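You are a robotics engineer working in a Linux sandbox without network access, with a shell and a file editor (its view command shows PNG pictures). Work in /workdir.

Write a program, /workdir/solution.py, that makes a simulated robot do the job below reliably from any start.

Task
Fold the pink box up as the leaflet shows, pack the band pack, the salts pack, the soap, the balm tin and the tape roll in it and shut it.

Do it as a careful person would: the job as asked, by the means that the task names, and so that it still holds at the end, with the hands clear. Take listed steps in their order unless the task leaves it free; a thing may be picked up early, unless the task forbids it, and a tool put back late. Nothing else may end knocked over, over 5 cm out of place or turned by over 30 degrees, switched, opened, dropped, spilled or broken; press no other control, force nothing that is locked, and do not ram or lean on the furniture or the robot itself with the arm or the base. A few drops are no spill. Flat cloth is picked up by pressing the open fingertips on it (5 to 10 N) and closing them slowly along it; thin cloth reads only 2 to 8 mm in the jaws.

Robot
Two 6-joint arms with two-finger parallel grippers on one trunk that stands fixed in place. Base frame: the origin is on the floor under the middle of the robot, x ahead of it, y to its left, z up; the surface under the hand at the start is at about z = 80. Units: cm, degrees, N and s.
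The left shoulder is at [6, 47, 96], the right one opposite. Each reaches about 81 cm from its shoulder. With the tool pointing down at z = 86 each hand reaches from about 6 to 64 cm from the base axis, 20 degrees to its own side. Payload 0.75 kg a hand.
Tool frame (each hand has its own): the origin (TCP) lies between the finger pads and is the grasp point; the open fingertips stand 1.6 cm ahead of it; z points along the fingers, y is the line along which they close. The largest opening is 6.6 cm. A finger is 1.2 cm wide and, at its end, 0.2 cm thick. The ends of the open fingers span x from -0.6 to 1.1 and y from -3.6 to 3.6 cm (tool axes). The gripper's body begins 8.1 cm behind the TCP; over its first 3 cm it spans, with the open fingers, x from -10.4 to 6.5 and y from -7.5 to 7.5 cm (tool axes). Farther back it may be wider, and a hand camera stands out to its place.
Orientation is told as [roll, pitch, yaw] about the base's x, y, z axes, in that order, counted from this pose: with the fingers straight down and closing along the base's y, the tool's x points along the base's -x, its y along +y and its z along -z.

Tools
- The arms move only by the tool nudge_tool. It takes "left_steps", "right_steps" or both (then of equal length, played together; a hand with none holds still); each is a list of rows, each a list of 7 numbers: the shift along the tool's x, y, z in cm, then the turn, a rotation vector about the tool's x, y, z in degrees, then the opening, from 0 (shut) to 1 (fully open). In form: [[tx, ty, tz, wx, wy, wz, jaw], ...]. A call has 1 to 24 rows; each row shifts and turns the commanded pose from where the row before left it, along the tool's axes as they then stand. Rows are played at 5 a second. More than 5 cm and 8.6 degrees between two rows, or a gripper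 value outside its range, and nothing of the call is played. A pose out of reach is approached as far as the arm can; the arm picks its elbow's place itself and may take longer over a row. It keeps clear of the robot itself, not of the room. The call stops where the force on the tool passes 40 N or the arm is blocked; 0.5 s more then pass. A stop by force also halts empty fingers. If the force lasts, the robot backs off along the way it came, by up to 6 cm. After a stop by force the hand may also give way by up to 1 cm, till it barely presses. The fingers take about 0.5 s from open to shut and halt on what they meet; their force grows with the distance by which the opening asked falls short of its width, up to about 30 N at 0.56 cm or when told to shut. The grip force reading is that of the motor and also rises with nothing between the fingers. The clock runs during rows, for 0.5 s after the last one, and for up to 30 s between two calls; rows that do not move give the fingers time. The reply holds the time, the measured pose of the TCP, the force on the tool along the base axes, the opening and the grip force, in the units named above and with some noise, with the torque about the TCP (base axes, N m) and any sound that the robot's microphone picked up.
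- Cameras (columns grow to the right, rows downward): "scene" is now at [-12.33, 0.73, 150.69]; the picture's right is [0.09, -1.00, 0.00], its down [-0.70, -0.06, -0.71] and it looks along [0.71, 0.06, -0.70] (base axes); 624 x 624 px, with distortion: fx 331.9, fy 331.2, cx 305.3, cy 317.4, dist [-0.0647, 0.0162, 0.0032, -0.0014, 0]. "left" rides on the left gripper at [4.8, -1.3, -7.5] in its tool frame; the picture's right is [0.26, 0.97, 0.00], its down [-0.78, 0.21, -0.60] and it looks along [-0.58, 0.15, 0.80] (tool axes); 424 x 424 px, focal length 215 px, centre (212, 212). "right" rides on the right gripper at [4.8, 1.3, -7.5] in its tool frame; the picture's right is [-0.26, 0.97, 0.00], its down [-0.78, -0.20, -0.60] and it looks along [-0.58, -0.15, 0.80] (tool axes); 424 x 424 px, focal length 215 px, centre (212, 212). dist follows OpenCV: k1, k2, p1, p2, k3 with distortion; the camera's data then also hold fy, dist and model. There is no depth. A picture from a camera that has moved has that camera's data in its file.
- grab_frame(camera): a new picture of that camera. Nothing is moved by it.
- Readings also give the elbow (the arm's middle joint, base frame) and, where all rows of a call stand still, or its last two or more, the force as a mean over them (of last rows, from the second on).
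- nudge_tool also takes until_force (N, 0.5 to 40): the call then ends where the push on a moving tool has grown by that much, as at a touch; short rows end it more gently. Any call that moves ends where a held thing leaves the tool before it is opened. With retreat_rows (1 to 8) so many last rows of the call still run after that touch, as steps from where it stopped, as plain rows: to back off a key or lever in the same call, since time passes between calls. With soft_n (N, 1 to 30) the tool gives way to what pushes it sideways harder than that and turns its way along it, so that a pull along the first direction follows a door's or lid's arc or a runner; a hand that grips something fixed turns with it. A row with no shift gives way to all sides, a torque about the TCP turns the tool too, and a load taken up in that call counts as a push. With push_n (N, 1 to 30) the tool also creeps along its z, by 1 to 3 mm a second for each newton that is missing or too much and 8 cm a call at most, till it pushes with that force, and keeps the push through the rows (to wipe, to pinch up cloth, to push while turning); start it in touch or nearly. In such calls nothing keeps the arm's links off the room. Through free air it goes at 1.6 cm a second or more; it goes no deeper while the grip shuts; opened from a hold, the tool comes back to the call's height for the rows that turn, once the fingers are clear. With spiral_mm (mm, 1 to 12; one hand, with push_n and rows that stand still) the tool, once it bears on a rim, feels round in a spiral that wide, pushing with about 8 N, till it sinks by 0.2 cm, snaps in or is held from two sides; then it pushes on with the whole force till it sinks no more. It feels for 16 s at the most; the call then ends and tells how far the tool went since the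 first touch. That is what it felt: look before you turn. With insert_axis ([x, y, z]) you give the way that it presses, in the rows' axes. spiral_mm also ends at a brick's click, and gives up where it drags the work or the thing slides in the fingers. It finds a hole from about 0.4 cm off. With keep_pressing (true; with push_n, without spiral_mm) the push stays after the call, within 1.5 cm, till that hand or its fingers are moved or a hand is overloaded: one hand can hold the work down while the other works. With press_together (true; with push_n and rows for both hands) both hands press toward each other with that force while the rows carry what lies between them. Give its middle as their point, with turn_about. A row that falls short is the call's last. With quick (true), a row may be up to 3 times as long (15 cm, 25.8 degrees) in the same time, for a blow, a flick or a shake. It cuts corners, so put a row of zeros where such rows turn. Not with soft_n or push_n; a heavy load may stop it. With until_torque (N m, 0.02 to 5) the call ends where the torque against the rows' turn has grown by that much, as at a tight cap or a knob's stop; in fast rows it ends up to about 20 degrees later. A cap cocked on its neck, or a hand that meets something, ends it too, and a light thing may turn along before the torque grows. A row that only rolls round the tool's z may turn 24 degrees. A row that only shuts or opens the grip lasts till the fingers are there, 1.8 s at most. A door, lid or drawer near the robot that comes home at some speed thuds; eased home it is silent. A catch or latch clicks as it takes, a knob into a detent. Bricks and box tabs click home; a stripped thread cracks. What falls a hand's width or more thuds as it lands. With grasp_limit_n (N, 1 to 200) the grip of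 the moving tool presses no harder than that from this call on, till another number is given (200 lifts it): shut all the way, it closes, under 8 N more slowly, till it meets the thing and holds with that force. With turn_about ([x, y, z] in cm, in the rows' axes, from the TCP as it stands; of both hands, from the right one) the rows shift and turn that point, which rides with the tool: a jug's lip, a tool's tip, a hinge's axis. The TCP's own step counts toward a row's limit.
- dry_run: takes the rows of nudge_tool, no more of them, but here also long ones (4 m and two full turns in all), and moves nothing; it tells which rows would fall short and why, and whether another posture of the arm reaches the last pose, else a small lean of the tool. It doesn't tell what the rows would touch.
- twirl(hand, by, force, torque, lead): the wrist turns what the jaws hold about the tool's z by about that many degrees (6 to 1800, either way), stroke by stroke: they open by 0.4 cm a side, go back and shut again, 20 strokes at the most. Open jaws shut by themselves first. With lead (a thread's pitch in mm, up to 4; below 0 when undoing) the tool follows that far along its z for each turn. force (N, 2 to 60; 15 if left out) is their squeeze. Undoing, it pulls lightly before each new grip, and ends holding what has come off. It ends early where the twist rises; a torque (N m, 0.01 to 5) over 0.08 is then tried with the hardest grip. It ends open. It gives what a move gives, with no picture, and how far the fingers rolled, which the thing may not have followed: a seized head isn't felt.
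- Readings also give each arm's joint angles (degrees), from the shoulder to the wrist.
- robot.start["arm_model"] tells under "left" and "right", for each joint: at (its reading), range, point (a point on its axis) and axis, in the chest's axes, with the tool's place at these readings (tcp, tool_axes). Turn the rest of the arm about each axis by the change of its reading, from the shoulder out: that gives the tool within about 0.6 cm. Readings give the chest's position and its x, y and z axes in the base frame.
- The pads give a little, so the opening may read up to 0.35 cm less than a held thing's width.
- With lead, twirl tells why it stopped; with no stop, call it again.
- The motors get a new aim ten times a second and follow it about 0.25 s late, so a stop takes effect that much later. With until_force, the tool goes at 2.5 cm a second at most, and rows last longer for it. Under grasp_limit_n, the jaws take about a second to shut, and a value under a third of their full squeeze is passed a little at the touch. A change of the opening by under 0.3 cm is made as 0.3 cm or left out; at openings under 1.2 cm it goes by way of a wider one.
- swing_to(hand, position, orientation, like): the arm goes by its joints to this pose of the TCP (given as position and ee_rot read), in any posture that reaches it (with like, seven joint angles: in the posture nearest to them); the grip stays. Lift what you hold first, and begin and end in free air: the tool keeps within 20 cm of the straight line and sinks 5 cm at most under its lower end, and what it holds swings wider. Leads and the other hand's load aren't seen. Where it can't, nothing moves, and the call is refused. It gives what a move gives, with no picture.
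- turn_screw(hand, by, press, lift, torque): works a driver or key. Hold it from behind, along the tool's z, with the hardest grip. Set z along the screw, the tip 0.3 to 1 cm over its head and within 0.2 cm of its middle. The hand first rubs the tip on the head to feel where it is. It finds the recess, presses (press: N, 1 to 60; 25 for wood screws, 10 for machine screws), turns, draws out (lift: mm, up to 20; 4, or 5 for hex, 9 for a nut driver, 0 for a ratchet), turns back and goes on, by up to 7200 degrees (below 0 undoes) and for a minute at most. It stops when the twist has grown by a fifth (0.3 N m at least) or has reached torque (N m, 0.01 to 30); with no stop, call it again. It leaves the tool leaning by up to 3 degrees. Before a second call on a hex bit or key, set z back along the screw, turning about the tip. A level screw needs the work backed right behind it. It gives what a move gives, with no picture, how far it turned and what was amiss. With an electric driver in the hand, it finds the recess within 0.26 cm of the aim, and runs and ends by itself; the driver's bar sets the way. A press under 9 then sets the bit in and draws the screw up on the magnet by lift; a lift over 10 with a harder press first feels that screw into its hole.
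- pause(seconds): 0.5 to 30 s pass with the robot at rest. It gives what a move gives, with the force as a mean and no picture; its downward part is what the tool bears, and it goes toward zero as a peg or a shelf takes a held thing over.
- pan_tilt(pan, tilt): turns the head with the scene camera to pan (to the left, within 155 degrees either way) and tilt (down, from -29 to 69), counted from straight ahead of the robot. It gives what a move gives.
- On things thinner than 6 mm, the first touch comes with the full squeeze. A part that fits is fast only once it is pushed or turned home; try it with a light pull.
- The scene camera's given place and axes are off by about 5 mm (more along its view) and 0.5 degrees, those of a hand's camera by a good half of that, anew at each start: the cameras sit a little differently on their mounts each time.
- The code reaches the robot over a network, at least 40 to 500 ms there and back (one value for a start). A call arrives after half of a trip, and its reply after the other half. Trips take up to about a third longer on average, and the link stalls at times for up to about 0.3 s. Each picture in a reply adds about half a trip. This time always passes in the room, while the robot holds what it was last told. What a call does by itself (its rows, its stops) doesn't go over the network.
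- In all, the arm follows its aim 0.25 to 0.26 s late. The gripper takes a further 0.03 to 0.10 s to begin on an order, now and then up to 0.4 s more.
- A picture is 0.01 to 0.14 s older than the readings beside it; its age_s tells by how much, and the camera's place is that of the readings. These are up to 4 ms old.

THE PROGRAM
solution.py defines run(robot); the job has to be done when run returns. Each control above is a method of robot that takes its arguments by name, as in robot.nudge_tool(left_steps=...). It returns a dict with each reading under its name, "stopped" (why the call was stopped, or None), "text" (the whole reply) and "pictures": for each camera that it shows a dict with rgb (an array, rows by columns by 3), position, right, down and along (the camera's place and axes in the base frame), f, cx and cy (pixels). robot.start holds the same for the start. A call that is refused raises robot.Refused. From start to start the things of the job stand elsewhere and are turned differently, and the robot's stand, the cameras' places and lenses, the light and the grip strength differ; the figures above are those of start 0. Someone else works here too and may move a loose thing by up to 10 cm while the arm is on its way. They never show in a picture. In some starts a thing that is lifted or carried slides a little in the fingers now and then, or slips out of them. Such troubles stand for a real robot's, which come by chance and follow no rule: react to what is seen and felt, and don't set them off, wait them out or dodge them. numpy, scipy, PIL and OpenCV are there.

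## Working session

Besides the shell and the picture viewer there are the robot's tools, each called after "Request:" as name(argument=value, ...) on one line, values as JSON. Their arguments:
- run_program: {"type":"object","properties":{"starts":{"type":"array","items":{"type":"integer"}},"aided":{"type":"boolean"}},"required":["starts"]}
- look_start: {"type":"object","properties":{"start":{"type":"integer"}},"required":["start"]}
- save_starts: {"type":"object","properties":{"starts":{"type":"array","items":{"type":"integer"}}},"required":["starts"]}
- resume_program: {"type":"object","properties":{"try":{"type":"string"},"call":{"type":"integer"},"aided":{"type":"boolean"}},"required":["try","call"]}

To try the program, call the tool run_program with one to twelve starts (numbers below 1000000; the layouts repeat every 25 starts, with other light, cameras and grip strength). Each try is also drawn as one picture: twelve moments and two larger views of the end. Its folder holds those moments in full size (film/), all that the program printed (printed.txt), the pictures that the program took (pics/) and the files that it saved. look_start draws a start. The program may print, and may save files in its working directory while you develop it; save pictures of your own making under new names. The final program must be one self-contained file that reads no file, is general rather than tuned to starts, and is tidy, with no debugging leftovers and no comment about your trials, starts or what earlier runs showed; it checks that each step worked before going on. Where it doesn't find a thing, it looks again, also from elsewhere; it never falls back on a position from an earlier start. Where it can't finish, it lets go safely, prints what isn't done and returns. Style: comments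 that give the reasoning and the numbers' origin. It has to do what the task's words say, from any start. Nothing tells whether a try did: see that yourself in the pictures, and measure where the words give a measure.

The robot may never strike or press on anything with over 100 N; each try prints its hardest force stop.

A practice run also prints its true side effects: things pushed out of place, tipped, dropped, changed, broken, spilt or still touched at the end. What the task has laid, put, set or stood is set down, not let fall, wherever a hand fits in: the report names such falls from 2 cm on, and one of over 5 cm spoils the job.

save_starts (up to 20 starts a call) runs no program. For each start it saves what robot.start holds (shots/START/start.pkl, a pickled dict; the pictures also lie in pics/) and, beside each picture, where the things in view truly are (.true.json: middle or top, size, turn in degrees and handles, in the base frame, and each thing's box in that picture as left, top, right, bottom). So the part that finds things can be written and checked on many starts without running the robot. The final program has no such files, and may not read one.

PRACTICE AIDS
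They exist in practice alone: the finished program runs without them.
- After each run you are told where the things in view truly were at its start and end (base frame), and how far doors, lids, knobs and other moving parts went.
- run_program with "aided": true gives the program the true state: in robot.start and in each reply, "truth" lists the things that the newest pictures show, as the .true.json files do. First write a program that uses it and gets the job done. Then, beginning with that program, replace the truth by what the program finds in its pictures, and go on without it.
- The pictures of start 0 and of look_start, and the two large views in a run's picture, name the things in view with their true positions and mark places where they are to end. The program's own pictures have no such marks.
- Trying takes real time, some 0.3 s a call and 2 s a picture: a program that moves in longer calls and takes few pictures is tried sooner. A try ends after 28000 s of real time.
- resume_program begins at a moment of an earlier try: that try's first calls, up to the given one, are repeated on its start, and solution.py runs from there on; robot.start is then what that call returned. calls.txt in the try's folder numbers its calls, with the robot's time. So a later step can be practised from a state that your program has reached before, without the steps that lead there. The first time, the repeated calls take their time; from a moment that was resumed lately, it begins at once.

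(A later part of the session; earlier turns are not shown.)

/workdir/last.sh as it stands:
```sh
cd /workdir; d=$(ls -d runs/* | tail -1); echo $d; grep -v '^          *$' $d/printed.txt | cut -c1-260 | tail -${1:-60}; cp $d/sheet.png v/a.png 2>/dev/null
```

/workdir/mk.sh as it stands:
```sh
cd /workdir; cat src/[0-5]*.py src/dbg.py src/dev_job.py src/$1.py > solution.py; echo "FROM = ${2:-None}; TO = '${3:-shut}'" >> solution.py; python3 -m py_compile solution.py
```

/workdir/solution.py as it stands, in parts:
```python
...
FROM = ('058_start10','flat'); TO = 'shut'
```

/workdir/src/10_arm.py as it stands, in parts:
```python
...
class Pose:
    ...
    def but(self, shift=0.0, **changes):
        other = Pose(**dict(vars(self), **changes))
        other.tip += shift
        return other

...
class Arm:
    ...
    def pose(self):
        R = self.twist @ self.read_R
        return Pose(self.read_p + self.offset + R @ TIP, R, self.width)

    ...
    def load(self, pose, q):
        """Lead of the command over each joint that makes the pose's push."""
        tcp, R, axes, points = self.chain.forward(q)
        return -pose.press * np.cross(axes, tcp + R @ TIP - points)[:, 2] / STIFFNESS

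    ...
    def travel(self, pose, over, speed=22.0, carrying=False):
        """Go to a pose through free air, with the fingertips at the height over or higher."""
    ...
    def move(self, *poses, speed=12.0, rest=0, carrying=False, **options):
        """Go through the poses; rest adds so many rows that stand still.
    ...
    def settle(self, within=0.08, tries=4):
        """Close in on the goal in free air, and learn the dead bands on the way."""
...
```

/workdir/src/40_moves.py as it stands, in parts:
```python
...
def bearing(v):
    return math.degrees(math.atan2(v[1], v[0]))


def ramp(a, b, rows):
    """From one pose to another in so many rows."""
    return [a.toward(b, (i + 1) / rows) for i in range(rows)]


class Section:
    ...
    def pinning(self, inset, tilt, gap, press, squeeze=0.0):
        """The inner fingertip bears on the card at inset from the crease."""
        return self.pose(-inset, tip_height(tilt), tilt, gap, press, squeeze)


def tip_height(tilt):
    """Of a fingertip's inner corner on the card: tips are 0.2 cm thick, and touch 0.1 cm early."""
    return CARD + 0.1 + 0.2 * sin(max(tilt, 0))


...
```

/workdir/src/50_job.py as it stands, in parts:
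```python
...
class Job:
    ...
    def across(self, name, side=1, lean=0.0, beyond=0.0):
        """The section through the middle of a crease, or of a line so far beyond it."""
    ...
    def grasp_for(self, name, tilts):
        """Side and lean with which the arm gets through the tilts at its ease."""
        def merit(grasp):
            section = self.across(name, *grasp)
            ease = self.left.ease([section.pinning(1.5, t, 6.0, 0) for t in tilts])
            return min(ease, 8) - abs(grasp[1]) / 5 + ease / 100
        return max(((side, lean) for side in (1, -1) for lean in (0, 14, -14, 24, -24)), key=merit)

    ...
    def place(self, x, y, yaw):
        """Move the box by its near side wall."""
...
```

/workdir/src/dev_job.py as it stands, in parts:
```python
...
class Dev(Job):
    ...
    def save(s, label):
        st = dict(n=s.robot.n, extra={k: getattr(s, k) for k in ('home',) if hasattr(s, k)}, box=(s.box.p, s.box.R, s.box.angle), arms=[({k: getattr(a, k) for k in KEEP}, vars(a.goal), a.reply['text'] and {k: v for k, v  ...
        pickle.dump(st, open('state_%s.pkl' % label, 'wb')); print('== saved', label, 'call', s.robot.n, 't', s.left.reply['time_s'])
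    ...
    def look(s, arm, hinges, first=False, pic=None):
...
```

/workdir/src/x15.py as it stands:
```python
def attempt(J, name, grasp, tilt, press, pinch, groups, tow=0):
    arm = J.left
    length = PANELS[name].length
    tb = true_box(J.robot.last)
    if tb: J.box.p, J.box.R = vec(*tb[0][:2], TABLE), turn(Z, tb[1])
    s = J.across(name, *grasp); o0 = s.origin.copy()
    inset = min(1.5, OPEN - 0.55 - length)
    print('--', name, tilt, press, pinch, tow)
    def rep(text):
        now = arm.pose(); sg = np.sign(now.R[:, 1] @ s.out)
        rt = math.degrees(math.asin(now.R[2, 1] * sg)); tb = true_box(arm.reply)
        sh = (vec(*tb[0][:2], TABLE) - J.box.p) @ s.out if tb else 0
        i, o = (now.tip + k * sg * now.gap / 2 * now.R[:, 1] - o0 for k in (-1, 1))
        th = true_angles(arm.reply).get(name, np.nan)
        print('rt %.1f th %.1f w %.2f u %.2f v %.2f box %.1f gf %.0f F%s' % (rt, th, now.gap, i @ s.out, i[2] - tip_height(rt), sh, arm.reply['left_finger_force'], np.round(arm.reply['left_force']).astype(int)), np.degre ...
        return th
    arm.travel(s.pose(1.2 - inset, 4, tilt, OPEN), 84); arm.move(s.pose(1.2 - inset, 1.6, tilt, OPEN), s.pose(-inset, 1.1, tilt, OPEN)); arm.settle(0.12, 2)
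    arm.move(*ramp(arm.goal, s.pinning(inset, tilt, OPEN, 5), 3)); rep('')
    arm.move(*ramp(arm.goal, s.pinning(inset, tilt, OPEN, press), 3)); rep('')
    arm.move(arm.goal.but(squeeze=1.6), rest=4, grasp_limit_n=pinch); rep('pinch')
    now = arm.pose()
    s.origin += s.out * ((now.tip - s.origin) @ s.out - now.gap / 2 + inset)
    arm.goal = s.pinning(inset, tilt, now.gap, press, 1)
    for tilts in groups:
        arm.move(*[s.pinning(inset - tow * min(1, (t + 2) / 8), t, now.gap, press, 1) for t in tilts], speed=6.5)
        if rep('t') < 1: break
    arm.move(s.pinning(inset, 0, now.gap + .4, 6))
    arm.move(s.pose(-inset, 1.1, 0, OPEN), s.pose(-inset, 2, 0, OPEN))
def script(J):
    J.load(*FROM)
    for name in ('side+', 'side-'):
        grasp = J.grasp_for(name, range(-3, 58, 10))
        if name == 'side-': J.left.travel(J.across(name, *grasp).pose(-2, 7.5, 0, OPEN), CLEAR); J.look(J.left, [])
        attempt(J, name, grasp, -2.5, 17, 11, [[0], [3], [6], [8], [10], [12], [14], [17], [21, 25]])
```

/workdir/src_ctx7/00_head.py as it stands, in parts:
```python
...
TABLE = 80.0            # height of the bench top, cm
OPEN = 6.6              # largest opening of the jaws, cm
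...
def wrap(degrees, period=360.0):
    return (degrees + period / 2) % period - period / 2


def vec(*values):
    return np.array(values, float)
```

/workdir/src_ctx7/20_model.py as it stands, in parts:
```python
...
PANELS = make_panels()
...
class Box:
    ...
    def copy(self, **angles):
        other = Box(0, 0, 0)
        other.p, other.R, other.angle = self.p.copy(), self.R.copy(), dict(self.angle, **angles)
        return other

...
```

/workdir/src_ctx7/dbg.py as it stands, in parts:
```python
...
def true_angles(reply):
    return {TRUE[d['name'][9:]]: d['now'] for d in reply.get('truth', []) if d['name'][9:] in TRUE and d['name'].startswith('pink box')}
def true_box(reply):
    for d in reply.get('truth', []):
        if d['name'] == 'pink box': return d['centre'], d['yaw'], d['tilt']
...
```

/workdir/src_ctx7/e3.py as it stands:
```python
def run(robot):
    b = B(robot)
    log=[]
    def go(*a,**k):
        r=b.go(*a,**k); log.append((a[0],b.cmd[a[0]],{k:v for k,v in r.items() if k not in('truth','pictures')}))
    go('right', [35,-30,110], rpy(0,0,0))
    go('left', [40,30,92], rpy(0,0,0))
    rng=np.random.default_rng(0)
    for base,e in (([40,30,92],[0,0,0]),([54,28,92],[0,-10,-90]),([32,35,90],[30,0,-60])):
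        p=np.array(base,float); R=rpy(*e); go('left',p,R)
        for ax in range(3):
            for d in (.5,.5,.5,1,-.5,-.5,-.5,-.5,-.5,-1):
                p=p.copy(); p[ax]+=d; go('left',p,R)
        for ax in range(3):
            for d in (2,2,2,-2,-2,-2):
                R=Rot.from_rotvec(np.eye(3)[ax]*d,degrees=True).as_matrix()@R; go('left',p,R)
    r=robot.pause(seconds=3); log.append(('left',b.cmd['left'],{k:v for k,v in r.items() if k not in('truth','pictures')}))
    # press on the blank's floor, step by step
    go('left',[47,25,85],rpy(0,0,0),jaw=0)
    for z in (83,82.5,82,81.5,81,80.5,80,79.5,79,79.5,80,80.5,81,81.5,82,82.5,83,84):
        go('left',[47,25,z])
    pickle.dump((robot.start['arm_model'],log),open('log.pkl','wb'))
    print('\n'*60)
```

```bash
cd /workdir && sh last.sh 40
```

```text
runs/068_start10
-- side+ -2.5 17 11 0
rt -2.5 th 0.0 w 6.53 u -1.22 v -0.02 box 0.0 gf 0 F[-3  4 18] [29.3 50.3 56.9  0.7 76.4] [ 0.2  2.3  0.1 -0.6 -0.2]
rt -2.4 th 0.0 w 6.50 u -1.19 v -0.03 box 0.0 gf 0 F[-2  2 27] [29.3 50.3 56.9  0.5 76.4] [ 0.2  3.7  0.9 -0.5 -0.4]
rt -2.5 th 0.0 w 5.94 u -0.93 v -0.02 box 0.2 gf 9 F[-5  4 27] [29.3 50.3 56.9  0.6 76.4] [ 0.2  3.7  0.9 -0.6 -0.4]
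rt 0.1 th 3.3 w 5.91 u -0.93 v -0.04 box 0.2 gf 9 F[12 -6 16] [29.7 48.  61.1 -0.4 72.2] [ 0.3  1.6  1.1 -0.7 -0.1]
rt 2.5 th 6.2 w 5.91 u -0.97 v -0.06 box 0.1 gf 9 F[16 -8 16] [30.1 46.  64.7 -1.6 68.4] [ 0.5  1.3  1.6 -1.  -0.5]
rt 5.6 th 9.9 w 5.87 u -1.01 v -0.05 box 0.1 gf 10 F[15 -5 16] [30.7 43.6 69.1 -3.4 63.8] [ 0.5  1.6  1.2 -0.9 -0. ]
rt 7.4 th 12.2 w 5.87 u -1.04 v -0.07 box 0.1 gf 9 F[16 -7 15] [31.2 42.5 71.2 -4.7 61.4] [ 0.5  1.4  1.5 -0.7 -0.3]
rt 9.1 th 14.2 w 5.87 u -1.04 v -0.09 box 0.0 gf 9 F[15 -7 15] [31.5 41.3 73.5 -5.8 58.9] [ 0.6  1.3  1.7 -1.  -0.4]
rt 11.1 th 15.5 w 5.78 u -1.11 v -0.12 box -0.1 gf 9 F[16 -6 16] [32.  40.  76.1 -7.4 56.1] [ 0.5  1.4  1.4 -0.8 -0.1]
rt 12.9 th 1.5 w 5.02 u -1.03 v -0.08 box -0.1 gf 0 F[ 9 -4 16] [32.7 38.6 78.9 -9.1 53.4] [ 0.4  1.7  0.9 -0.7  0. ]
rt 15.5 th 1.5 w 5.02 u -1.03 v -0.10 box -0.1 gf 0 F[10 -6 16] [ 33.3  37.3  81.6 -11.7  50.2] [ 0.4  1.4  1.5 -0.9 -0.5]
rt 23.3 th 1.5 w 4.98 u -0.98 v -0.13 box -0.1 gf 0 F[11 -6 15] [ 35.2  33.8  89.4 -21.1  40.7] [ 0.6  1.4  1.5 -1.2  0.1]
look 78 q0.98 86 tw [-1.3 -0.4 -1.6] box [39.6 20.7] -1.2 ([39.6, 20.7], -1.0) 
-- side- -2.5 17 11 0
rt -2.3 th 85.6 w 6.57 u -0.94 v -0.06 box 0.0 gf 0 F[-1  1 16] [ 52.7  12.5 125.5  -3.7  42.3] [ 0.3  2.   0.3 -0.3 -0.6]
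rt -2.5 th 85.6 w 6.57 u -0.97 v -0.07 box 0.0 gf 0 F[ 2 -1 31] [ 52.7  12.4 125.7  -3.8  41.9] [ 0.3  2.9  0.7 -0.1 -0.2]
rt -3.2 th 85.6 w 5.02 u -0.60 v -0.07 box 0.3 gf 3 F[ 6  0 20] [ 52.4  12.4 125.7  -4.5  41.3] [0.6 2.8 0.7 0.6 0.4]
rt -0.1 th 85.6 w 4.03 u -0.29 v -0.05 box 0.6 gf 0 F[-2  7 15] [ 50.7  13.4 123.6  -1.1  44.4] [ 0.3  2.6 -0.3  0.4  0.5]
rt 2.9 th 85.6 w 4.03 u -0.31 v -0.05 box 0.6 gf 1 F[-4  9 16] [ 49.2  14.4 121.8   1.9  47.3] [ 0.2  2.5 -0.1  0.4  0.2]
rt 5.9 th 85.6 w 3.99 u -0.27 v -0.04 box 0.6 gf 0 F[-5  7 16] [ 47.8  15.3 120.2   4.8  50. ] [ 0.3  2.5 -0.3 -0.   0.3]
rt 8.0 th 85.6 w 3.96 u -0.24 v -0.05 box 0.6 gf 0 F[-6  6 16] [ 46.9  16.1 119.    6.5  52. ] [ 0.3  2.5 -0.2 -0.2  0.1]
rt 9.8 th 85.6 w 3.96 u -0.28 v -0.02 box 0.6 gf 0 F[-6  8 17] [ 46.1  16.9 117.7   7.6  54. ] [ 0.1  2.4 -0.1  0.  -0.1]
rt 11.8 th 85.6 w 3.96 u -0.25 v -0.03 box 0.6 gf 0 F[-7  7 16] [ 45.3  17.7 116.6   9.   55.9] [ 0.1  2.4 -0.2 -0.1 -0.1]
rt 13.7 th 85.6 w 3.93 u -0.27 v -0.03 box 0.6 gf 0 F[-7  8 16] [ 44.5  18.6 115.3  10.1  57.9] [ 0.   2.4 -0.2 -0.1 -0.2]
rt 16.7 th 85.6 w 3.89 u -0.25 v -0.02 box 0.6 gf 0 F[-9  9 19] [ 43.2  19.9 113.6  12.   60.8] [ 0.1  2.4 -0.3 -0.4 -0.2]
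rt 24.0 th 85.6 w 3.83 u -0.27 v 0.00 box 0.5 gf 0 F[-10   8  19] [ 40.4  23.6 108.9  15.7  68.2] [-0.1  2.6 -0.7 -0.6 -0. ]
```

```bash
cd /workdir && python3 - <<'E'
s=open('src/x15.py').read()
s=s.replace(""", np.degrees(arm.q)[:5].round(1), np.degrees(arm.q_command - arm.q)[:5].round(1))""",")")
s=s.replace("""print('rt %.1f th %.1f w %.2f u %.2f v %.2f box %.1f gf %.0f F%s' % (rt, th, now.gap, i @ s.out, i[2] - tip_height(rt), sh, arm.reply['left_finger_force'], np.round(arm.reply['left_force']).astype(int)))""",
"""print('t%.1f th%.1f w%.2f b%.1f g%.0f' % (rt, th, now.gap, sh, arm.reply['left_finger_force']), end=' | ')""")
s=s.replace("print('--', name, tilt, press, pinch, tow)","print('\\n--', name, tilt, press, pinch, tow)")
s=s.replace("""    arm.move(*ramp(arm.goal, s.pinning(inset, tilt, OPEN, 5), 3)); rep('')
""","").replace("press), 3)); rep('')","press), 3))").replace("rest=4, grasp","rest=8, grasp")
s=s[:s.index("    for name in ('side+'")]+"""    name = 'side+'
    grasp = J.grasp_for(name, range(-3, 58, 10))
    G = [[0], [3], [6], [8], [10]]
    for v in ((-2.0, 14, 3, G), (-2.0, 14, 4.5, G), (-2.0, 14, 6, G), (-2.0, 14, 6, G, .8), (-2.0, 14, 8, G, .8), (-2.5, 17, 11, [[0, 3, 6], [9], [12], [14], [17]], .8)):
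        attempt(J, name, grasp, *v)
"""
open('src/x15.py','w').write(s)
E
sh mk.sh x15 "('058_start10','flat')"
```

```text
(no output)
```

Request:
resume_program(try="058_start10", call=56, aided=true)

```text
start 10: the program ran to its end; ended at 228 s after 70 calls; force stops 0; side effects: none; picture: runs/069_start10/film.png
truly, at the start (base frame, cm): pink box middle [48.8, 10.9, 80.1], turned -8.0 degrees; band pack middle [47.1, -16.3, 81.5], turned -87.0 degrees; pink box inside top [48.8, 11.0, 80.3], turned -8.0 degrees; salts pack middle [39.7, -16.1, 81.6], turned -94.0 degrees; soap middle [32.4, -16.1, 81.3], turned -88.0 degrees; balm tin middle [43.6, -26.1, 81.3], turned -90.0 degrees; tape roll middle [35.1, -26.1, 81.6], turned -90.0 degrees; pink box left front ear middle [33.7, 2.2, 80.1], turned to -0.0 degrees (shut 90.0, open 0.0); pink box left side middle [35.3, 12.9, 80.1], turned to 0.0 degrees (shut 90.0, open 0.0); pink box left back ear middle [36.9, 23.3, 80.1], turned to 0.0 degrees (shut 90.0, open 0.0); dark goods tray middle [39.6, -20.9, 80.5], turned -90.0 degrees; pink box front wall middle [47.2, 0.3, 80.1], turned to -0.0 degrees (shut 90.0, open 0.0); pink box wall top middle [46.8, -2.4, 80.1], turned to -0.0 degrees (shut 90.0, open 0.0); pink box inner wall middle [46.4, -5.1, 80.1], turned to -0.0 degrees (shut 90.0, open 0.0); pink box back wall middle [50.3, 21.4, 80.1], turned to -0.0 degrees (shut 90.0, open 0.0); add key middle [58.1, -20.5, 85.9], slid to -0.0 (shut 0.0, open 0.2)
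truly, at the end (base frame, cm): pink box middle [40.0, 20.5, 80.2], turned -2.0 degrees; band pack middle [47.1, -16.3, 81.5], turned -87.0 degrees; pink box inside top [40.0, 20.7, 80.3], turned -2.0 degrees; salts pack middle [39.7, -16.1, 81.6], turned -94.0 degrees; soap middle [32.4, -16.1, 81.3], turned -88.0 degrees; balm tin middle [43.6, -26.1, 81.3], turned -90.0 degrees; tape roll middle [35.1, -26.1, 81.6], turned -90.0 degrees; pink box right side middle [53.6, 20.2, 80.4], turned to 6.9 degrees (shut 90.0, open 0.0); pink box right front ear middle [53.3, 9.4, 80.4], turned to 0.0 degrees (shut 90.0, open 0.0); pink box right back ear middle [53.9, 30.7, 80.4], turned to 0.1 degrees (shut 90.0, open 0.0); pink box front wall middle [39.7, 9.9, 80.2], turned to 0.0 degrees (shut 90.0, open 0.0); pink box back wall middle [40.3, 31.2, 80.2], turned to -0.0 degrees (shut 90.0, open 0.0); middle bench drawer middle [50.0, 15.0, 66.8], slid to 0.0 (shut 0.0, open 36.0); pink box wall top middle [39.6, 7.1, 80.2], turned to 0.0 degrees (shut 90.0, open 0.0); pink box inner wall middle [39.6, 4.4, 80.2], turned to -0.0 degrees (shut 90.0, open 0.0); pink box right lid wing middle [53.2, 41.2, 80.2], turned to 0.0 degrees (shut 90.0, open 0.0)
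truly, parts that move: pink box left front ear turns from 90 (shut) to 0 (open) degrees: -0 at the start, -0 to -0 on the way, -0 at the end; pink box left side turns from 90 (shut) to 0 (open) degrees: 0 at the start, 0 to 0 on the way, 0 at the end; pink box left back ear turns from 90 (shut) to 0 (open) degrees: 0 at the start, 0 to 0 on the way, 0 at the end; pink box front wall turns from 90 (shut) to 0 (open) degrees: -0 at the start, -0 to -0 on the way, 0 at the end; pink box wall top turns from 90 (shut) to 0 (open) degrees: -0 at the start, -0 to -0 on the way, 0 at the end; pink box inner wall turns from 90 (shut) to 0 (open) degrees: -0 at the start, -0 to -0 on the way, -0 at the end; pink box back wall turns from 90 (shut) to 0 (open) degrees: -0 at the start, -0 to -0 on the way, -0 at the end; add key slides from 0 (shut) to 2 (open) mm: -0 at the start, -0 to -0 on the way, -0 at the end
```

```bash
cd /workdir && sh last.sh 40
```

```text
runs/069_start10

-- side+ -2.0 14 3 0
t-2.2 th0.0 w6.37 b0.0 g2 | t-0.0 th0.0 w6.01 b0.0 g13 | 
-- side+ -2.0 14 4.5 0
t-2.5 th0.1 w6.11 b0.0 g4 | t-0.2 th2.9 w6.07 b0.0 g4 | t2.6 th6.5 w6.07 b0.0 g3 | t5.6 th10.3 w6.04 b0.0 g4 | t7.4 th12.5 w6.04 b0.0 g3 | t9.3 th13.7 w6.04 b0.0 g3 | 
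-- side+ -2.0 14 6 0
t-2.4 th-0.0 w6.34 b0.1 g6 | t-0.4 th2.7 w6.34 b0.0 g6 | t2.5 th6.4 w6.30 b0.0 g5 | t5.2 th9.9 w6.27 b-0.1 g4 | t7.4 th12.7 w6.24 b-0.1 g4 | t9.1 th0.0 w5.87 b-0.1 g0 | 
-- side+ -2.0 14 6 0.8
t-2.5 th0.0 w6.11 b0.1 g4 | t-0.7 th2.3 w6.07 b0.1 g4 | t1.7 th5.2 w6.07 b0.1 g4 | t4.2 th0.7 w5.21 b0.4 g2 | 
-- side+ -2.0 14 8 0.8
t-2.4 th0.7 w6.11 b0.1 g6 | t-0.3 th3.3 w6.11 b0.1 g6 | t2.1 th6.4 w6.11 b0.1 g6 | t4.7 th0.2 w5.81 b0.2 g2 | 
-- side+ -2.5 17 11 0.8
t-2.5 th0.2 w5.87 b0.2 g9 | t4.4 th8.6 w5.87 b0.2 g9 | t7.6 th12.5 w5.84 b0.2 g10 | t10.0 th15.4 w5.81 b0.2 g9 | t12.6 th18.5 w5.78 b0.2 g10 | t15.6 th22.0 w5.78 b0.2 g10 |                                                                                        
```

```bash
cd /workdir && grep "saved" runs/067_start0/printed.txt; cat > src/x15.py <<'E'
def attempt(J, name, grasp, tilt, press, pinch, groups, tow=0, rebase=False):
    arm = J.left
    length, beyond, hs = PANELS[name].length, 0, [name]
    if name == 'top': length, beyond, hs = 5.1, .33, ['top', 'inner']
    arm.travel(J.across(name, *grasp, beyond).pose(-2, 7.5, 0, OPEN), 84); J.look(arm, [])
    s = J.across(name, *grasp, beyond); o0 = s.origin.copy()
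    inset = min(1.5, OPEN - 0.55 - length)
    print('--', name, tilt, press, pinch, tow, rebase)
    def rep(text):
        now = arm.pose(); sg = np.sign(now.R[:, 1] @ s.out)
        rt = math.degrees(math.asin(now.R[2, 1] * sg)); tb = true_box(arm.reply)
        sh = (vec(*tb[0][:2], TABLE) - J.box.p) if tb else 0 * X
        i, o = (now.tip + k * sg * now.gap / 2 * now.R[:, 1] - o0 for k in (-1, 1))
        th = sum(true_angles(arm.reply).get(h, np.nan) for h in hs)
        print('t%.1f th%.1f w%.2f b%.1f,%.1f g%.0f y%.1f' % (rt, th, now.gap, sh @ s.out, sh @ s.axis, arm.reply['left_finger_force'], wrap(bearing(o - i) - bearing(s.out))), end=' | ')
        return th
    arm.move(s.pose(1.2 - inset, 1.6, tilt, OPEN), s.pose(-inset, 1.1, tilt, OPEN)); arm.settle(0.12, 2)
    arm.move(*ramp(arm.goal, s.pinning(inset, tilt, OPEN, press), 3))
    arm.move(arm.goal.but(squeeze=1.6), rest=8, grasp_limit_n=pinch); rep('pinch')
    now = arm.pose()
    s.origin += s.out * ((now.tip - s.origin) @ s.out - now.gap / 2 + inset)
    if rebase: s.origin += s.axis * ((now.tip - s.origin) @ s.axis)
    arm.goal = s.pinning(inset, tilt, now.gap, press, 1)
    for tilts in groups:
        arm.move(*[s.pinning(inset - tow * min(1, (t + 2) / 8), t, now.gap, press, 1) for t in tilts], speed=6.5)
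        if rep('t') < 1: break
    print()
    arm.move(s.pinning(inset, 0, now.gap + .4, 6))
    arm.move(s.pose(-inset, 1.1, 0, OPEN), s.pose(-inset, 2, 0, OPEN))
def script(J):
    J.load(*FROM)
    J.place(39.5, 27, 0); J.save('p')
    name = 'top'
    grasp = J.grasp_for(name, range(-3, 58, 10)); print(grasp)
    G = [[0], [3], [6], [9], [12]]
    for v in ((-2.5, 17, 7, G), (-2.5, 17, 11, G), (-2.5, 17, 11, G, .4), (-2.5, 17, 11, G, .8), (-2.5, 13, 10, G, .4), (-2.5, 17, 14, G, .4), (-2.5, 17, 11, [[0, 3, 6, 9, 12, 15], [18], [22]], .4)):
        attempt(J, name, grasp, *v)
E
sh mk.sh x15 "('067_start0','ears')"
```

```text
== saved side- call 51 t 155.1
== saved sides call 145 t 435.8
== saved ears call 206 t 567.6
```

Request:
resume_program(try="067_start0", call=206, aided=true)

```text
start 0: the program ran to its end; ended at 777 s after 111 calls; force stops 1, the hardest at 40 N; side effects: none; picture: runs/070_start0/film.png
truly, at the start (base frame, cm): pink box middle [44.4, 25.4, 80.1], turned -34.0 degrees; band pack middle [42.6, -4.0, 81.5], turned -84.0 degrees; pink box inside top [44.5, 25.6, 80.3], turned -34.0 degrees; salts pack middle [35.2, -4.2, 81.6], turned -91.0 degrees; soap middle [27.9, -4.6, 81.3], turned -85.0 degrees; balm tin middle [39.6, -13.9, 81.3], turned -87.0 degrees; tape roll middle [31.1, -14.4, 81.6], turned -87.0 degrees; dark goods tray middle [35.4, -9.0, 80.5], turned -87.0 degrees; add key middle [53.1, -10.5, 85.9], slid to -0.0 (shut 0.0, open 0.2); start key middle [53.1, -14.5, 85.9], slid to -0.0 (shut 0.0, open 0.2); clear key middle [53.1, -18.5, 85.9], slid to -0.0 (shut 0.0, open 0.2); hold timer middle [52.5, -14.5, 82.9], turned -90.0 degrees; pink box left front ear middle [27.1,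 24.0, 80.1], turned to -0.0 degrees (shut 90.0, open 0.0); pink box wall top middle [37.0, 14.3, 80.1], turned to -0.0 degrees (shut 90.0, open 0.0); pink box front wall middle [38.5, 16.6, 80.1], turned to -0.0 degrees (shut 90.0, open 0.0); pink box inner wall middle [35.4, 12.0, 80.1], turned to -0.0 degrees (shut 90.0, open 0.0)
truly, at the end (base frame, cm): pink box middle [39.7, 27.1, 80.2], turned -2.0 degrees; band pack middle [42.6, -4.0, 81.5], turned -84.0 degrees; pink box inside top [39.7, 27.3, 80.3], turned -2.0 degrees; salts pack middle [35.2, -4.2, 81.6], turned -91.0 degrees; soap middle [27.9, -4.6, 81.3], turned -85.0 degrees; balm tin middle [39.6, -13.9, 81.3], turned -87.0 degrees; tape roll middle [31.1, -14.4, 81.6], turned -87.0 degrees; pink box inner wall middle [39.2, 11.0, 80.2], turned to 0.0 degrees (shut 90.0, open 0.0); pink box wall top middle [39.3, 13.7, 80.2], turned to 0.2 degrees (shut 90.0, open 0.0); pink box front wall middle [39.4, 16.5, 80.2], turned to -0.0 degrees (shut 90.0, open 0.0); pink box left front ear middle [31.0, 18.5, 82.6], turned to 67.7 degrees (shut 90.0, open 0.0); pink box right front ear middle [48.6, 18.4, 83.4], turned to 77.8 degrees (shut 90.0, open 0.0); pink box left side middle [28.6, 27.5, 82.6], turned to 90.3 degrees (shut 90.0, open 0.0); pink box right side middle [51.6, 26.7, 82.5], turned to 71.6 degrees (shut 90.0, open 0.0); dark goods tray middle [35.4, -9.0, 80.5], turned -87.0 degrees; middle bench drawer middle [45.0, 25.0, 66.8], slid to 0.0 (shut 0.0, open 36.0)
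truly, parts that move: add key slides from 0 (shut) to 2 (open) mm: -0 at the start, -0 to -0 on the way, -0 at the end; start key slides from 0 (shut) to 2 (open) mm: -0 at the start, -0 to -0 on the way, -0 at the end; clear key slides from 0 (shut) to 2 (open) mm: -0 at the start, -0 to -0 on the way, -0 at the end; pink box left front ear turns from 90 (shut) to 0 (open) degrees: -0 at the start, -51.5 to 122.2 on the way, 67.7 at the end; pink box wall top turns from 90 (shut) to 0 (open) degrees: -0 at the start, -0 to 13 on the way, 0.2 at the end; pink box front wall turns from 90 (shut) to 0 (open) degrees: -0 at the start, -0.1 to 0.7 on the way, -0 at the end; pink box inner wall turns from 90 (shut) to 0 (open) degrees: -0 at the start, -0.1 to 12.1 on the way, 0 at the end; pink box left side turns from 90 (shut) to 0 (open) degrees: 0 at the start, 0 to 152.5 on the way, 90.3 at the end
```

```bash
cd /workdir && sh last.sh 40 | grep -v "^look"
```

```text
runs/070_start0
== saved p call 217 t 588.6
(1, 0)
-- top -2.5 17 7 0 False
t-3.2 th0.7 w6.10 b0.1,0.1 g8 y0.2 | t-0.2 th4.3 w6.10 b-0.0,0.1 g8 y0.2 | t2.7 th7.9 w6.08 b-0.0,0.1 g7 y0.2 | t5.7 th11.7 w6.05 b-0.0,0.1 g6 y0.3 | t8.6 th15.2 w6.05 b-0.0,0.1 g5 y0.4 | t11.5 th18.9 w6.02 b-0.1,0.1 g5 y0.2 | 
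-- top -2.5 17 11 0 False
t-3.2 th0.9 w6.13 b0.1,0.0 g9 y0.1 | t-0.1 th4.7 w6.10 b0.1,0.0 g9 y0.2 | t2.7 th8.1 w6.10 b0.1,0.0 g10 y0.3 | t5.8 th12.0 w6.08 b0.1,0.0 g8 y0.3 | t8.7 th15.5 w6.05 b0.0,0.0 g9 y0.2 | t12.0 th19.6 w6.02 b0.0,-0.1 g9 y0.1 | 
-- top -2.5 17 11 0.4 False
t-3.1 th0.3 w6.02 b-0.0,0.0 g9 y0.2 | t-0.1 th4.0 w5.99 b-0.0,0.0 g9 y0.3 | t2.5 th7.1 w5.97 b-0.0,0.0 g9 y0.3 | t5.3 th10.4 w5.97 b-0.0,0.0 g9 y0.4 | t8.4 th14.2 w5.94 b-0.0,0.0 g9 y0.5 | t11.7 th18.1 w5.91 b-0.0,0.0 g9 y0.5 | 
-- top -2.5 17 11 0.8 False
t-3.1 th0.3 w6.02 b0.2,0.0 g9 y-0.5 | t-0.2 th3.9 w5.99 b0.2,0.0 g9 y-0.5 | t2.4 th6.9 w5.99 b0.2,0.0 g9 y-0.4 | t4.9 th10.0 w5.97 b0.2,0.0 g9 y-0.3 | t7.9 th13.6 w5.97 b0.2,0.0 g9 y-0.3 | t10.8 th17.2 w5.94 b0.2,0.0 g9 y-0.2 | 
-- top -2.5 13 10 0.4 False
t-3.0 th2.4 w6.05 b0.3,-0.0 g8 y-0.2 | t-0.3 th5.7 w6.02 b0.3,-0.0 g8 y-0.1 | t2.5 th9.0 w5.99 b0.3,-0.0 g8 y-0.1 | t5.6 th12.8 w5.99 b0.3,-0.0 g9 y0.0 | t8.1 th16.0 w5.97 b0.3,-0.0 g8 y0.1 | t11.4 th19.9 w5.94 b0.3,-0.0 g8 y0.2 | 
-- top -2.5 17 14 0.4 False
t-2.9 th0.6 w5.99 b0.1,0.0 g12 y0.3 | t-0.1 th3.9 w5.97 b0.1,0.0 g15 y0.4 | t2.2 th6.8 w5.97 b0.1,0.0 g14 y0.4 | t5.2 th10.4 w5.97 b0.1,0.0 g14 y0.5 | t8.2 th14.1 w5.94 b0.1,0.0 g13 y0.5 | t11.2 th17.8 w5.91 b0.1,0.0 g12 y0.6 | 
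-- top -2.5 17 11 0.4 False
t-3.0 th0.4 w6.02 b0.0,0.0 g9 y-0.1 | t14.2 th21.6 w5.94 b0.0,0.0 g9 y0.5 | t17.4 th25.1 w5.91 b0.0,0.0 g9 y0.1 | t20.9 th0.2 w5.02 b0.1,0.0 g0 y-1.3 | 
```

```bash
cd /workdir && python3 - <<'E'
s=open('src/x15.py').read()
s=s.replace("        if rep('t') < 1: break","        th = rep('t')\n        if th < 3: break")
s=s.replace("s.pose(-inset, 2, 0, OPEN))\n","s.pose(-inset, 2, 0, OPEN))\n    return th\n")
s=s[:s.index("def script")]+"""def script(J):
    J.load(*FROM)
    for name, G in (('top', [[0, 4, 8, 12, 16], [18], [20], [22], [24], [28]]), ('flap', [[0, 3, 6], [7.5], [9], [10.5], [12], [16]]), ('wing+', [[0, 3, 6], [7.5], [9], [10.5], [12], [16]])):
        grasp = J.grasp_for(name, range(-3, 58, 10))
        for v in ((-2.5, 19, 15, G, .4), (-2.5, 19, 15, G, 0), (-2.5, 19, 15, G, .8), (-2.5, 22, 18, G, .4), (-2.5, 17, 11, G, 0), (-2.5, 17, 11, G, .8)):
            if attempt(J, name, grasp, *v) > 3: break
"""
s=s.replace("pose(-2, 7.5, 0, OPEN), 84)","pose(-6, 11, 0, OPEN), 89)").replace("arm.move(s.pose(1.2 - inset, 1.6, tilt, OPEN)","arm.move(s.pose(1.2 - inset, 7, tilt, OPEN), s.pose(1.2 - inset, 1.6, tilt, OPEN)")
open('src/x15.py','w').write(s)
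E
sh mk.sh x15 "('070_start0','p')"
```

```text
(no output)
```

Request:
resume_program(try="070_start0", call=217, aided=true)

```text
start 0: the program ran to its end; ended at 768 s after 103 calls; force stops 1, the hardest at 44 N; side effects: none; picture: runs/071_start0/film.png
truly, at the start (base frame, cm): pink box middle [44.4, 25.4, 80.1], turned -34.0 degrees; band pack middle [42.6, -4.0, 81.5], turned -84.0 degrees; pink box inside top [44.5, 25.6, 80.3], turned -34.0 degrees; salts pack middle [35.2, -4.2, 81.6], turned -91.0 degrees; soap middle [27.9, -4.6, 81.3], turned -85.0 degrees; balm tin middle [39.6, -13.9, 81.3], turned -87.0 degrees; tape roll middle [31.1, -14.4, 81.6], turned -87.0 degrees; dark goods tray middle [35.4, -9.0, 80.5], turned -87.0 degrees; add key middle [53.1, -10.5, 85.9], slid to -0.0 (shut 0.0, open 0.2); start key middle [53.1, -14.5, 85.9], slid to -0.0 (shut 0.0, open 0.2); clear key middle [53.1, -18.5, 85.9], slid to -0.0 (shut 0.0, open 0.2); hold timer middle [52.5, -14.5, 82.9], turned -90.0 degrees; pink box left front ear middle [27.1, 24.0, 80.1], turned to -0.0 degrees (shut 90.0, open 0.0); pink box wall top middle [37.0, 14.3, 80.1], turned to -0.0 degrees (shut 90.0, open 0.0); pink box front wall middle [38.5, 16.6, 80.1], turned to -0.0 degrees (shut 90.0, open 0.0); pink box inner wall middle [35.4, 12.0, 80.1], turned to -0.0 degrees (shut 90.0, open 0.0)
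truly, at the end (base frame, cm): pink box middle [39.7, 26.4, 80.2], turned -2.0 degrees; band pack middle [42.6, -4.0, 81.5], turned -84.0 degrees; pink box inside top [39.7, 26.6, 80.3], turned -2.0 degrees; salts pack middle [35.2, -4.2, 81.6], turned -91.0 degrees; soap middle [27.9, -4.6, 81.3], turned -85.0 degrees; balm tin middle [39.6, -13.9, 81.3], turned -87.0 degrees; tape roll middle [31.1, -14.4, 81.6], turned -87.0 degrees; pink box right lid wing middle [53.0, 47.0, 80.4], turned to 6.8 degrees (shut 90.0, open 0.0); pink box lid middle [40.4, 47.1, 80.1], turned to 0.0 degrees (shut 90.0, open 0.0); pink box right back ear middle [49.4, 34.8, 83.3], turned to 71.4 degrees (shut 90.0, open 0.0); pink box lid flap middle [40.7, 56.8, 80.3], turned to 4.3 degrees (shut 90.0, open 0.0); pink box back wall middle [40.0, 37.0, 80.1], turned to 0.0 degrees (shut 90.0, open 0.0); yoga block middle [61.5, 68.5, 83.8], turned -9.0 degrees; pink box right side middle [51.6, 26.0, 82.5], turned to 71.6 degrees (shut 90.0, open 0.0); pink box left back ear middle [31.5, 35.2, 82.6], turned to 75.7 degrees (shut 90.0, open 0.0); pink box left lid wing middle [27.8, 47.9, 80.2], turned to 1.3 degrees (shut 90.0, open 0.0)
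truly, parts that move: add key slides from 0 (shut) to 2 (open) mm: -0 at the start, -0 to -0 on the way, -0 at the end; start key slides from 0 (shut) to 2 (open) mm: -0 at the start, -0 to -0 on the way, -0 at the end; clear key slides from 0 (shut) to 2 (open) mm: -0 at the start, -0 to -0 on the way, -0 at the end; pink box left front ear turns from 90 (shut) to 0 (open) degrees: -0 at the start, -0 to 67.8 on the way, 67.7 at the end; pink box wall top turns from 90 (shut) to 0 (open) degrees: -0 at the start, -0 to 18.7 on the way, 2.8 at the end; pink box front wall turns from 90 (shut) to 0 (open) degrees: -0 at the start, -0.1 to 0.4 on the way, -0 at the end; pink box inner wall turns from 90 (shut) to 0 (open) degrees: -0 at the start, -1.3 to 14.3 on the way, -1.3 at the end; pink box left back ear turns from 90 (shut) to 0 (open) degrees: 76.1 at the start, 75.7 to 76.1 on the way, 75.7 at the end
```

```bash
cd /workdir && sh last.sh 40 | grep -v "^look"
```

```text
runs/071_start0
-- top -2.5 19 15 0.4 False
t-3.0 th0.9 w5.91 b0.0,0.1 g14 y-0.1 | t15.3 th22.8 w5.81 b0.0,0.1 g14 y0.3 | t17.3 th25.3 w5.78 b0.0,0.1 g13 y0.4 | t19.3 th24.9 w5.24 b-0.3,0.1 g8 y-0.1 | t21.3 th27.2 w5.24 b-0.3,0.1 g8 y-0.1 | t23.1 th28.9 w5.21 b-0.3,0.1 g8 y-0.2 | t27.2 th33.0 w5.21 b-0.
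-- flap -2.5 19 15 0.4 False
t-2.2 th0.1 w5.21 b0.1,-0.1 g6 y-0.6 | t4.8 th8.0 w4.59 b0.2,0.0 g12 y-0.6 | t6.2 th9.6 w4.59 b0.2,0.0 g12 y-0.6 | t7.6 th11.2 w4.59 b0.2,0.0 g11 y-0.7 | t9.3 th13.1 w4.56 b0.2,0.0 g11 y-0.6 | t10.6 th14.6 w4.56 b0.2,0.0 g11 y-0.6 | t14.6 th0.1 w4.21 b0.3,0.0 
-- flap -2.5 19 15 0 False
   STOP 257 stopped in row 1 (left hand): the force on the tool passed its limit at 44 N (the readings are from after the 
t-2.3 th0.1 w6.05 b-0.0,-0.0 g0 y-0.2 | t6.1 th0.1 w5.05 b-0.0,-0.0 g0 y0.0 | 
-- flap -2.5 19 15 0.8 False
t-1.9 th0.1 w5.16 b0.1,-0.1 g4 y-0.4 | t5.3 th9.0 w4.75 b0.2,-0.1 g13 y-0.5 | t6.9 th10.9 w4.75 b0.3,0.0 g12 y-0.4 | t8.9 th0.0 w4.27 b0.4,0.0 g1 y-0.1 | 
-- flap -2.5 22 18 0.4 False
t-1.9 th0.0 w5.16 b0.2,-0.0 g6 y-0.3 | t5.6 th9.4 w4.59 b0.2,-0.0 g12 y-0.3 | t6.9 th10.9 w4.59 b0.2,-0.0 g12 y-0.4 | t8.4 th12.6 w4.56 b0.2,-0.0 g11 y-0.4 | t9.8 th14.3 w4.56 b0.2,-0.0 g10 y-0.4 | t11.2 th16.0 w4.56 b0.2,-0.0 g10 y-0.4 | t15.0 th2.3 w4.21 b0.
-- flap -2.5 17 11 0 False
t-1.9 th2.3 w5.21 b0.4,-0.0 g6 y-1.0 | t6.2 th12.9 w5.10 b0.4,-0.0 g9 y-1.1 | t7.6 th14.8 w5.10 b0.4,-0.0 g9 y-1.1 | t9.2 th16.9 w5.08 b0.4,-0.0 g9 y-1.0 | t10.8 th19.0 w5.05 b0.4,-0.0 g9 y-1.0 | t11.8 th4.3 w4.16 b0.1,-0.0 g0 y0.4 | t15.4 th4.3 w4.13 b0.1,-0.
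-- wing+ -2.5 19 15 0.4 False
t-3.1 th0.3 w5.99 b-0.0,-0.1 g14 y0.0 | t5.4 th12.9 w5.91 b-0.0,-0.1 g15 y0.2 | t6.4 th14.5 w5.91 b-0.0,-0.1 g14 y0.2 | t8.0 th16.9 w5.89 b-0.0,-0.1 g14 y0.2 | t9.6 th19.2 w5.86 b-0.0,-0.1 g13 y0.3 | t10.8 th20.9 w5.86 b-0.0,-0.1 g12 y0.3 | t15.3 th25.5 w5.32 
```

```bash
cd /workdir && python3 - <<'E'
s=open('src/x15.py').read()
s=s.replace("s.pinning(inset, tilt, OPEN, press), 3))","s.pinning(inset, tilt, OPEN, 15), 3))").replace("arm.goal = s.pinning(inset, tilt, now.gap, press, 1)","arm.goal = s.pinning(inset, tilt, now.gap, 15, 1)")
s=s.replace("arm.goal.but(squeeze=1.6)","arm.goal.but(squeeze=2.5)").replace("inset = min(1.5,","inset = min(2.5,")
s=s.replace("print('t%.1f th%.1f w%.2f b%.1f,%.1f g%.0f y%.1f' % (rt, th, now.gap, sh @ s.out, sh @ s.axis, arm.reply['left_finger_force'], wrap(bearing(o - i) - bearing(s.out))), end=' | ')",
 "print('th%.1f w%.2f b%.1f g%.0f z%.0f' % (th, now.gap, sh @ s.out, arm.reply['left_finger_force'], arm.reply['left_force'][2]), end='|')")
s=s[:s.index("def script")]+"""def script(J):
    J.load(*FROM)
    for name, G in (('top', [[0, 4, 8, 12, 16], [19], [22], [25], [30]]), ('flap', [[0, 3, 6, 9], [11], [13], [16], [22]]), ('wing+', [[0, 3, 6], [9], [12], [16], [22]])):
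        grasp = J.grasp_for(name, range(-3, 58, 10))
        for v in ((-2.5, 26, 11, G, .4), (-2.5, 26, 13, G, .4), (-2.5, 26, 11, G, 0), (-2.5, 26, 15, G, .4), (-2.5, 22, 9, G, 0), (-2.5, 22, 9, G, -.5)):
            if attempt(J, name, grasp, *v) > 3: break
"""
open('src/x15.py','w').write(s)
E
sh mk.sh x15 "('070_start0','p')"
```

```text
(no output)
```

Request:
resume_program(try="070_start0", call=217, aided=true)

```text
start 0: the program ran to its end; ended at 688 s after 45 calls; force stops 0; side effects: none; picture: runs/072_start0/film.png
truly, at the start (base frame, cm): pink box middle [44.4, 25.4, 80.1], turned -34.0 degrees; band pack middle [42.6, -4.0, 81.5], turned -84.0 degrees; pink box inside top [44.5, 25.6, 80.3], turned -34.0 degrees; salts pack middle [35.2, -4.2, 81.6], turned -91.0 degrees; soap middle [27.9, -4.6, 81.3], turned -85.0 degrees; balm tin middle [39.6, -13.9, 81.3], turned -87.0 degrees; tape roll middle [31.1, -14.4, 81.6], turned -87.0 degrees; dark goods tray middle [35.4, -9.0, 80.5], turned -87.0 degrees; add key middle [53.1, -10.5, 85.9], slid to -0.0 (shut 0.0, open 0.2); start key middle [53.1, -14.5, 85.9], slid to -0.0 (shut 0.0, open 0.2); clear key middle [53.1, -18.5, 85.9], slid to -0.0 (shut 0.0, open 0.2); hold timer middle [52.5, -14.5, 82.9], turned -90.0 degrees; pink box left front ear middle [27.1, 24.0, 80.1], turned to -0.0 degrees (shut 90.0, open 0.0); pink box wall top middle [37.0, 14.3, 80.1], turned to -0.0 degrees (shut 90.0, open 0.0); pink box front wall middle [38.5, 16.6, 80.1], turned to -0.0 degrees (shut 90.0, open 0.0); pink box inner wall middle [35.4, 12.0, 80.1], turned to -0.0 degrees (shut 90.0, open 0.0)
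truly, at the end (base frame, cm): pink box middle [39.9, 26.5, 80.2], turned -1.0 degrees; band pack middle [42.6, -4.0, 81.5], turned -84.0 degrees; pink box inside top [39.9, 26.7, 80.3], turned -1.0 degrees; salts pack middle [35.2, -4.2, 81.6], turned -91.0 degrees; soap middle [27.9, -4.6, 81.3], turned -85.0 degrees; balm tin middle [39.6, -13.9, 81.3], turned -87.0 degrees; tape roll middle [31.1, -14.4, 81.6], turned -87.0 degrees; pink box right lid wing middle [52.7, 47.3, 80.5], turned to 9.5 degrees (shut 90.0, open 0.0); pink box lid middle [40.2, 47.2, 80.1], turned to 0.0 degrees (shut 90.0, open 0.0); pink box right back ear middle [49.5, 35.0, 83.3], turned to 71.5 degrees (shut 90.0, open 0.0); pink box lid flap middle [40.3, 56.8, 80.5], turned to 9.9 degrees (shut 90.0, open 0.0); pink box back wall middle [40.0, 37.1, 80.2], turned to -0.0 degrees (shut 90.0, open 0.0); yoga block middle [61.5, 68.5, 83.8], turned -9.0 degrees; pink box right side middle [51.8, 26.3, 82.5], turned to 71.5 degrees (shut 90.0, open 0.0); pink box left back ear middle [31.5, 35.1, 82.6], turned to 76.0 degrees (shut 90.0, open 0.0); pink box left lid wing middle [27.6, 47.7, 80.2], turned to 1.3 degrees (shut 90.0, open 0.0)
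truly, parts that move: add key slides from 0 (shut) to 2 (open) mm: -0 at the start, -0 to -0 on the way, -0 at the end; start key slides from 0 (shut) to 2 (open) mm: -0 at the start, -0 to -0 on the way, -0 at the end; clear key slides from 0 (shut) to 2 (open) mm: -0 at the start, -0 to -0 on the way, -0 at the end; pink box left front ear turns from 90 (shut) to 0 (open) degrees: -0 at the start, -0 to 67.8 on the way, 67.8 at the end; pink box wall top turns from 90 (shut) to 0 (open) degrees: -0 at the start, -0 to 24.1 on the way, 8 at the end; pink box front wall turns from 90 (shut) to 0 (open) degrees: -0 at the start, -0.1 to 0.3 on the way, -0 at the end; pink box inner wall turns from 90 (shut) to 0 (open) degrees: -0 at the start, -0 to 14.8 on the way, 0.4 at the end; pink box left side turns from 90 (shut) to 0 (open) degrees: 90.4 at the start, 90.4 to 90.4 on the way, 90.4 at the end
```

```bash
cd /workdir && sh last.sh 40 | grep -v "^look"
```

```text
runs/072_start0
-- top -2.5 26 11 0.4 False
th0.5 w6.05 b0.3 g9 z22|th22.8 w5.94 b0.2 g9 z25|th26.3 w5.91 b0.2 g9 z26|th29.9 w5.86 b0.2 g9 z27|th33.4 w5.83 b0.2 g9 z28|th38.9 w5.78 b0.2 g9 z29|
-- flap -2.5 26 11 0.4 False
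th0.1 w5.08 b0.0 g9 z27|th13.4 w5.02 b0.0 g9 z32|th16.2 w5.00 b0.0 g9 z29|th18.8 w4.97 b0.1 g9 z24|th21.9 w4.94 b0.1 g9 z23|th28.5 w4.86 b0.1 g9 z33|
-- wing+ -2.5 26 11 0.4 False
th0.3 w6.45 b0.1 g9 z32|th12.5 w6.29 b0.1 g9 z32|th17.2 w6.24 b0.1 g9 z32|th21.7 w6.18 b0.1 g9 z32|th28.0 w6.10 b0.1 g9 z33|th9.5 w5.29 b0.2 g0 z36|
```

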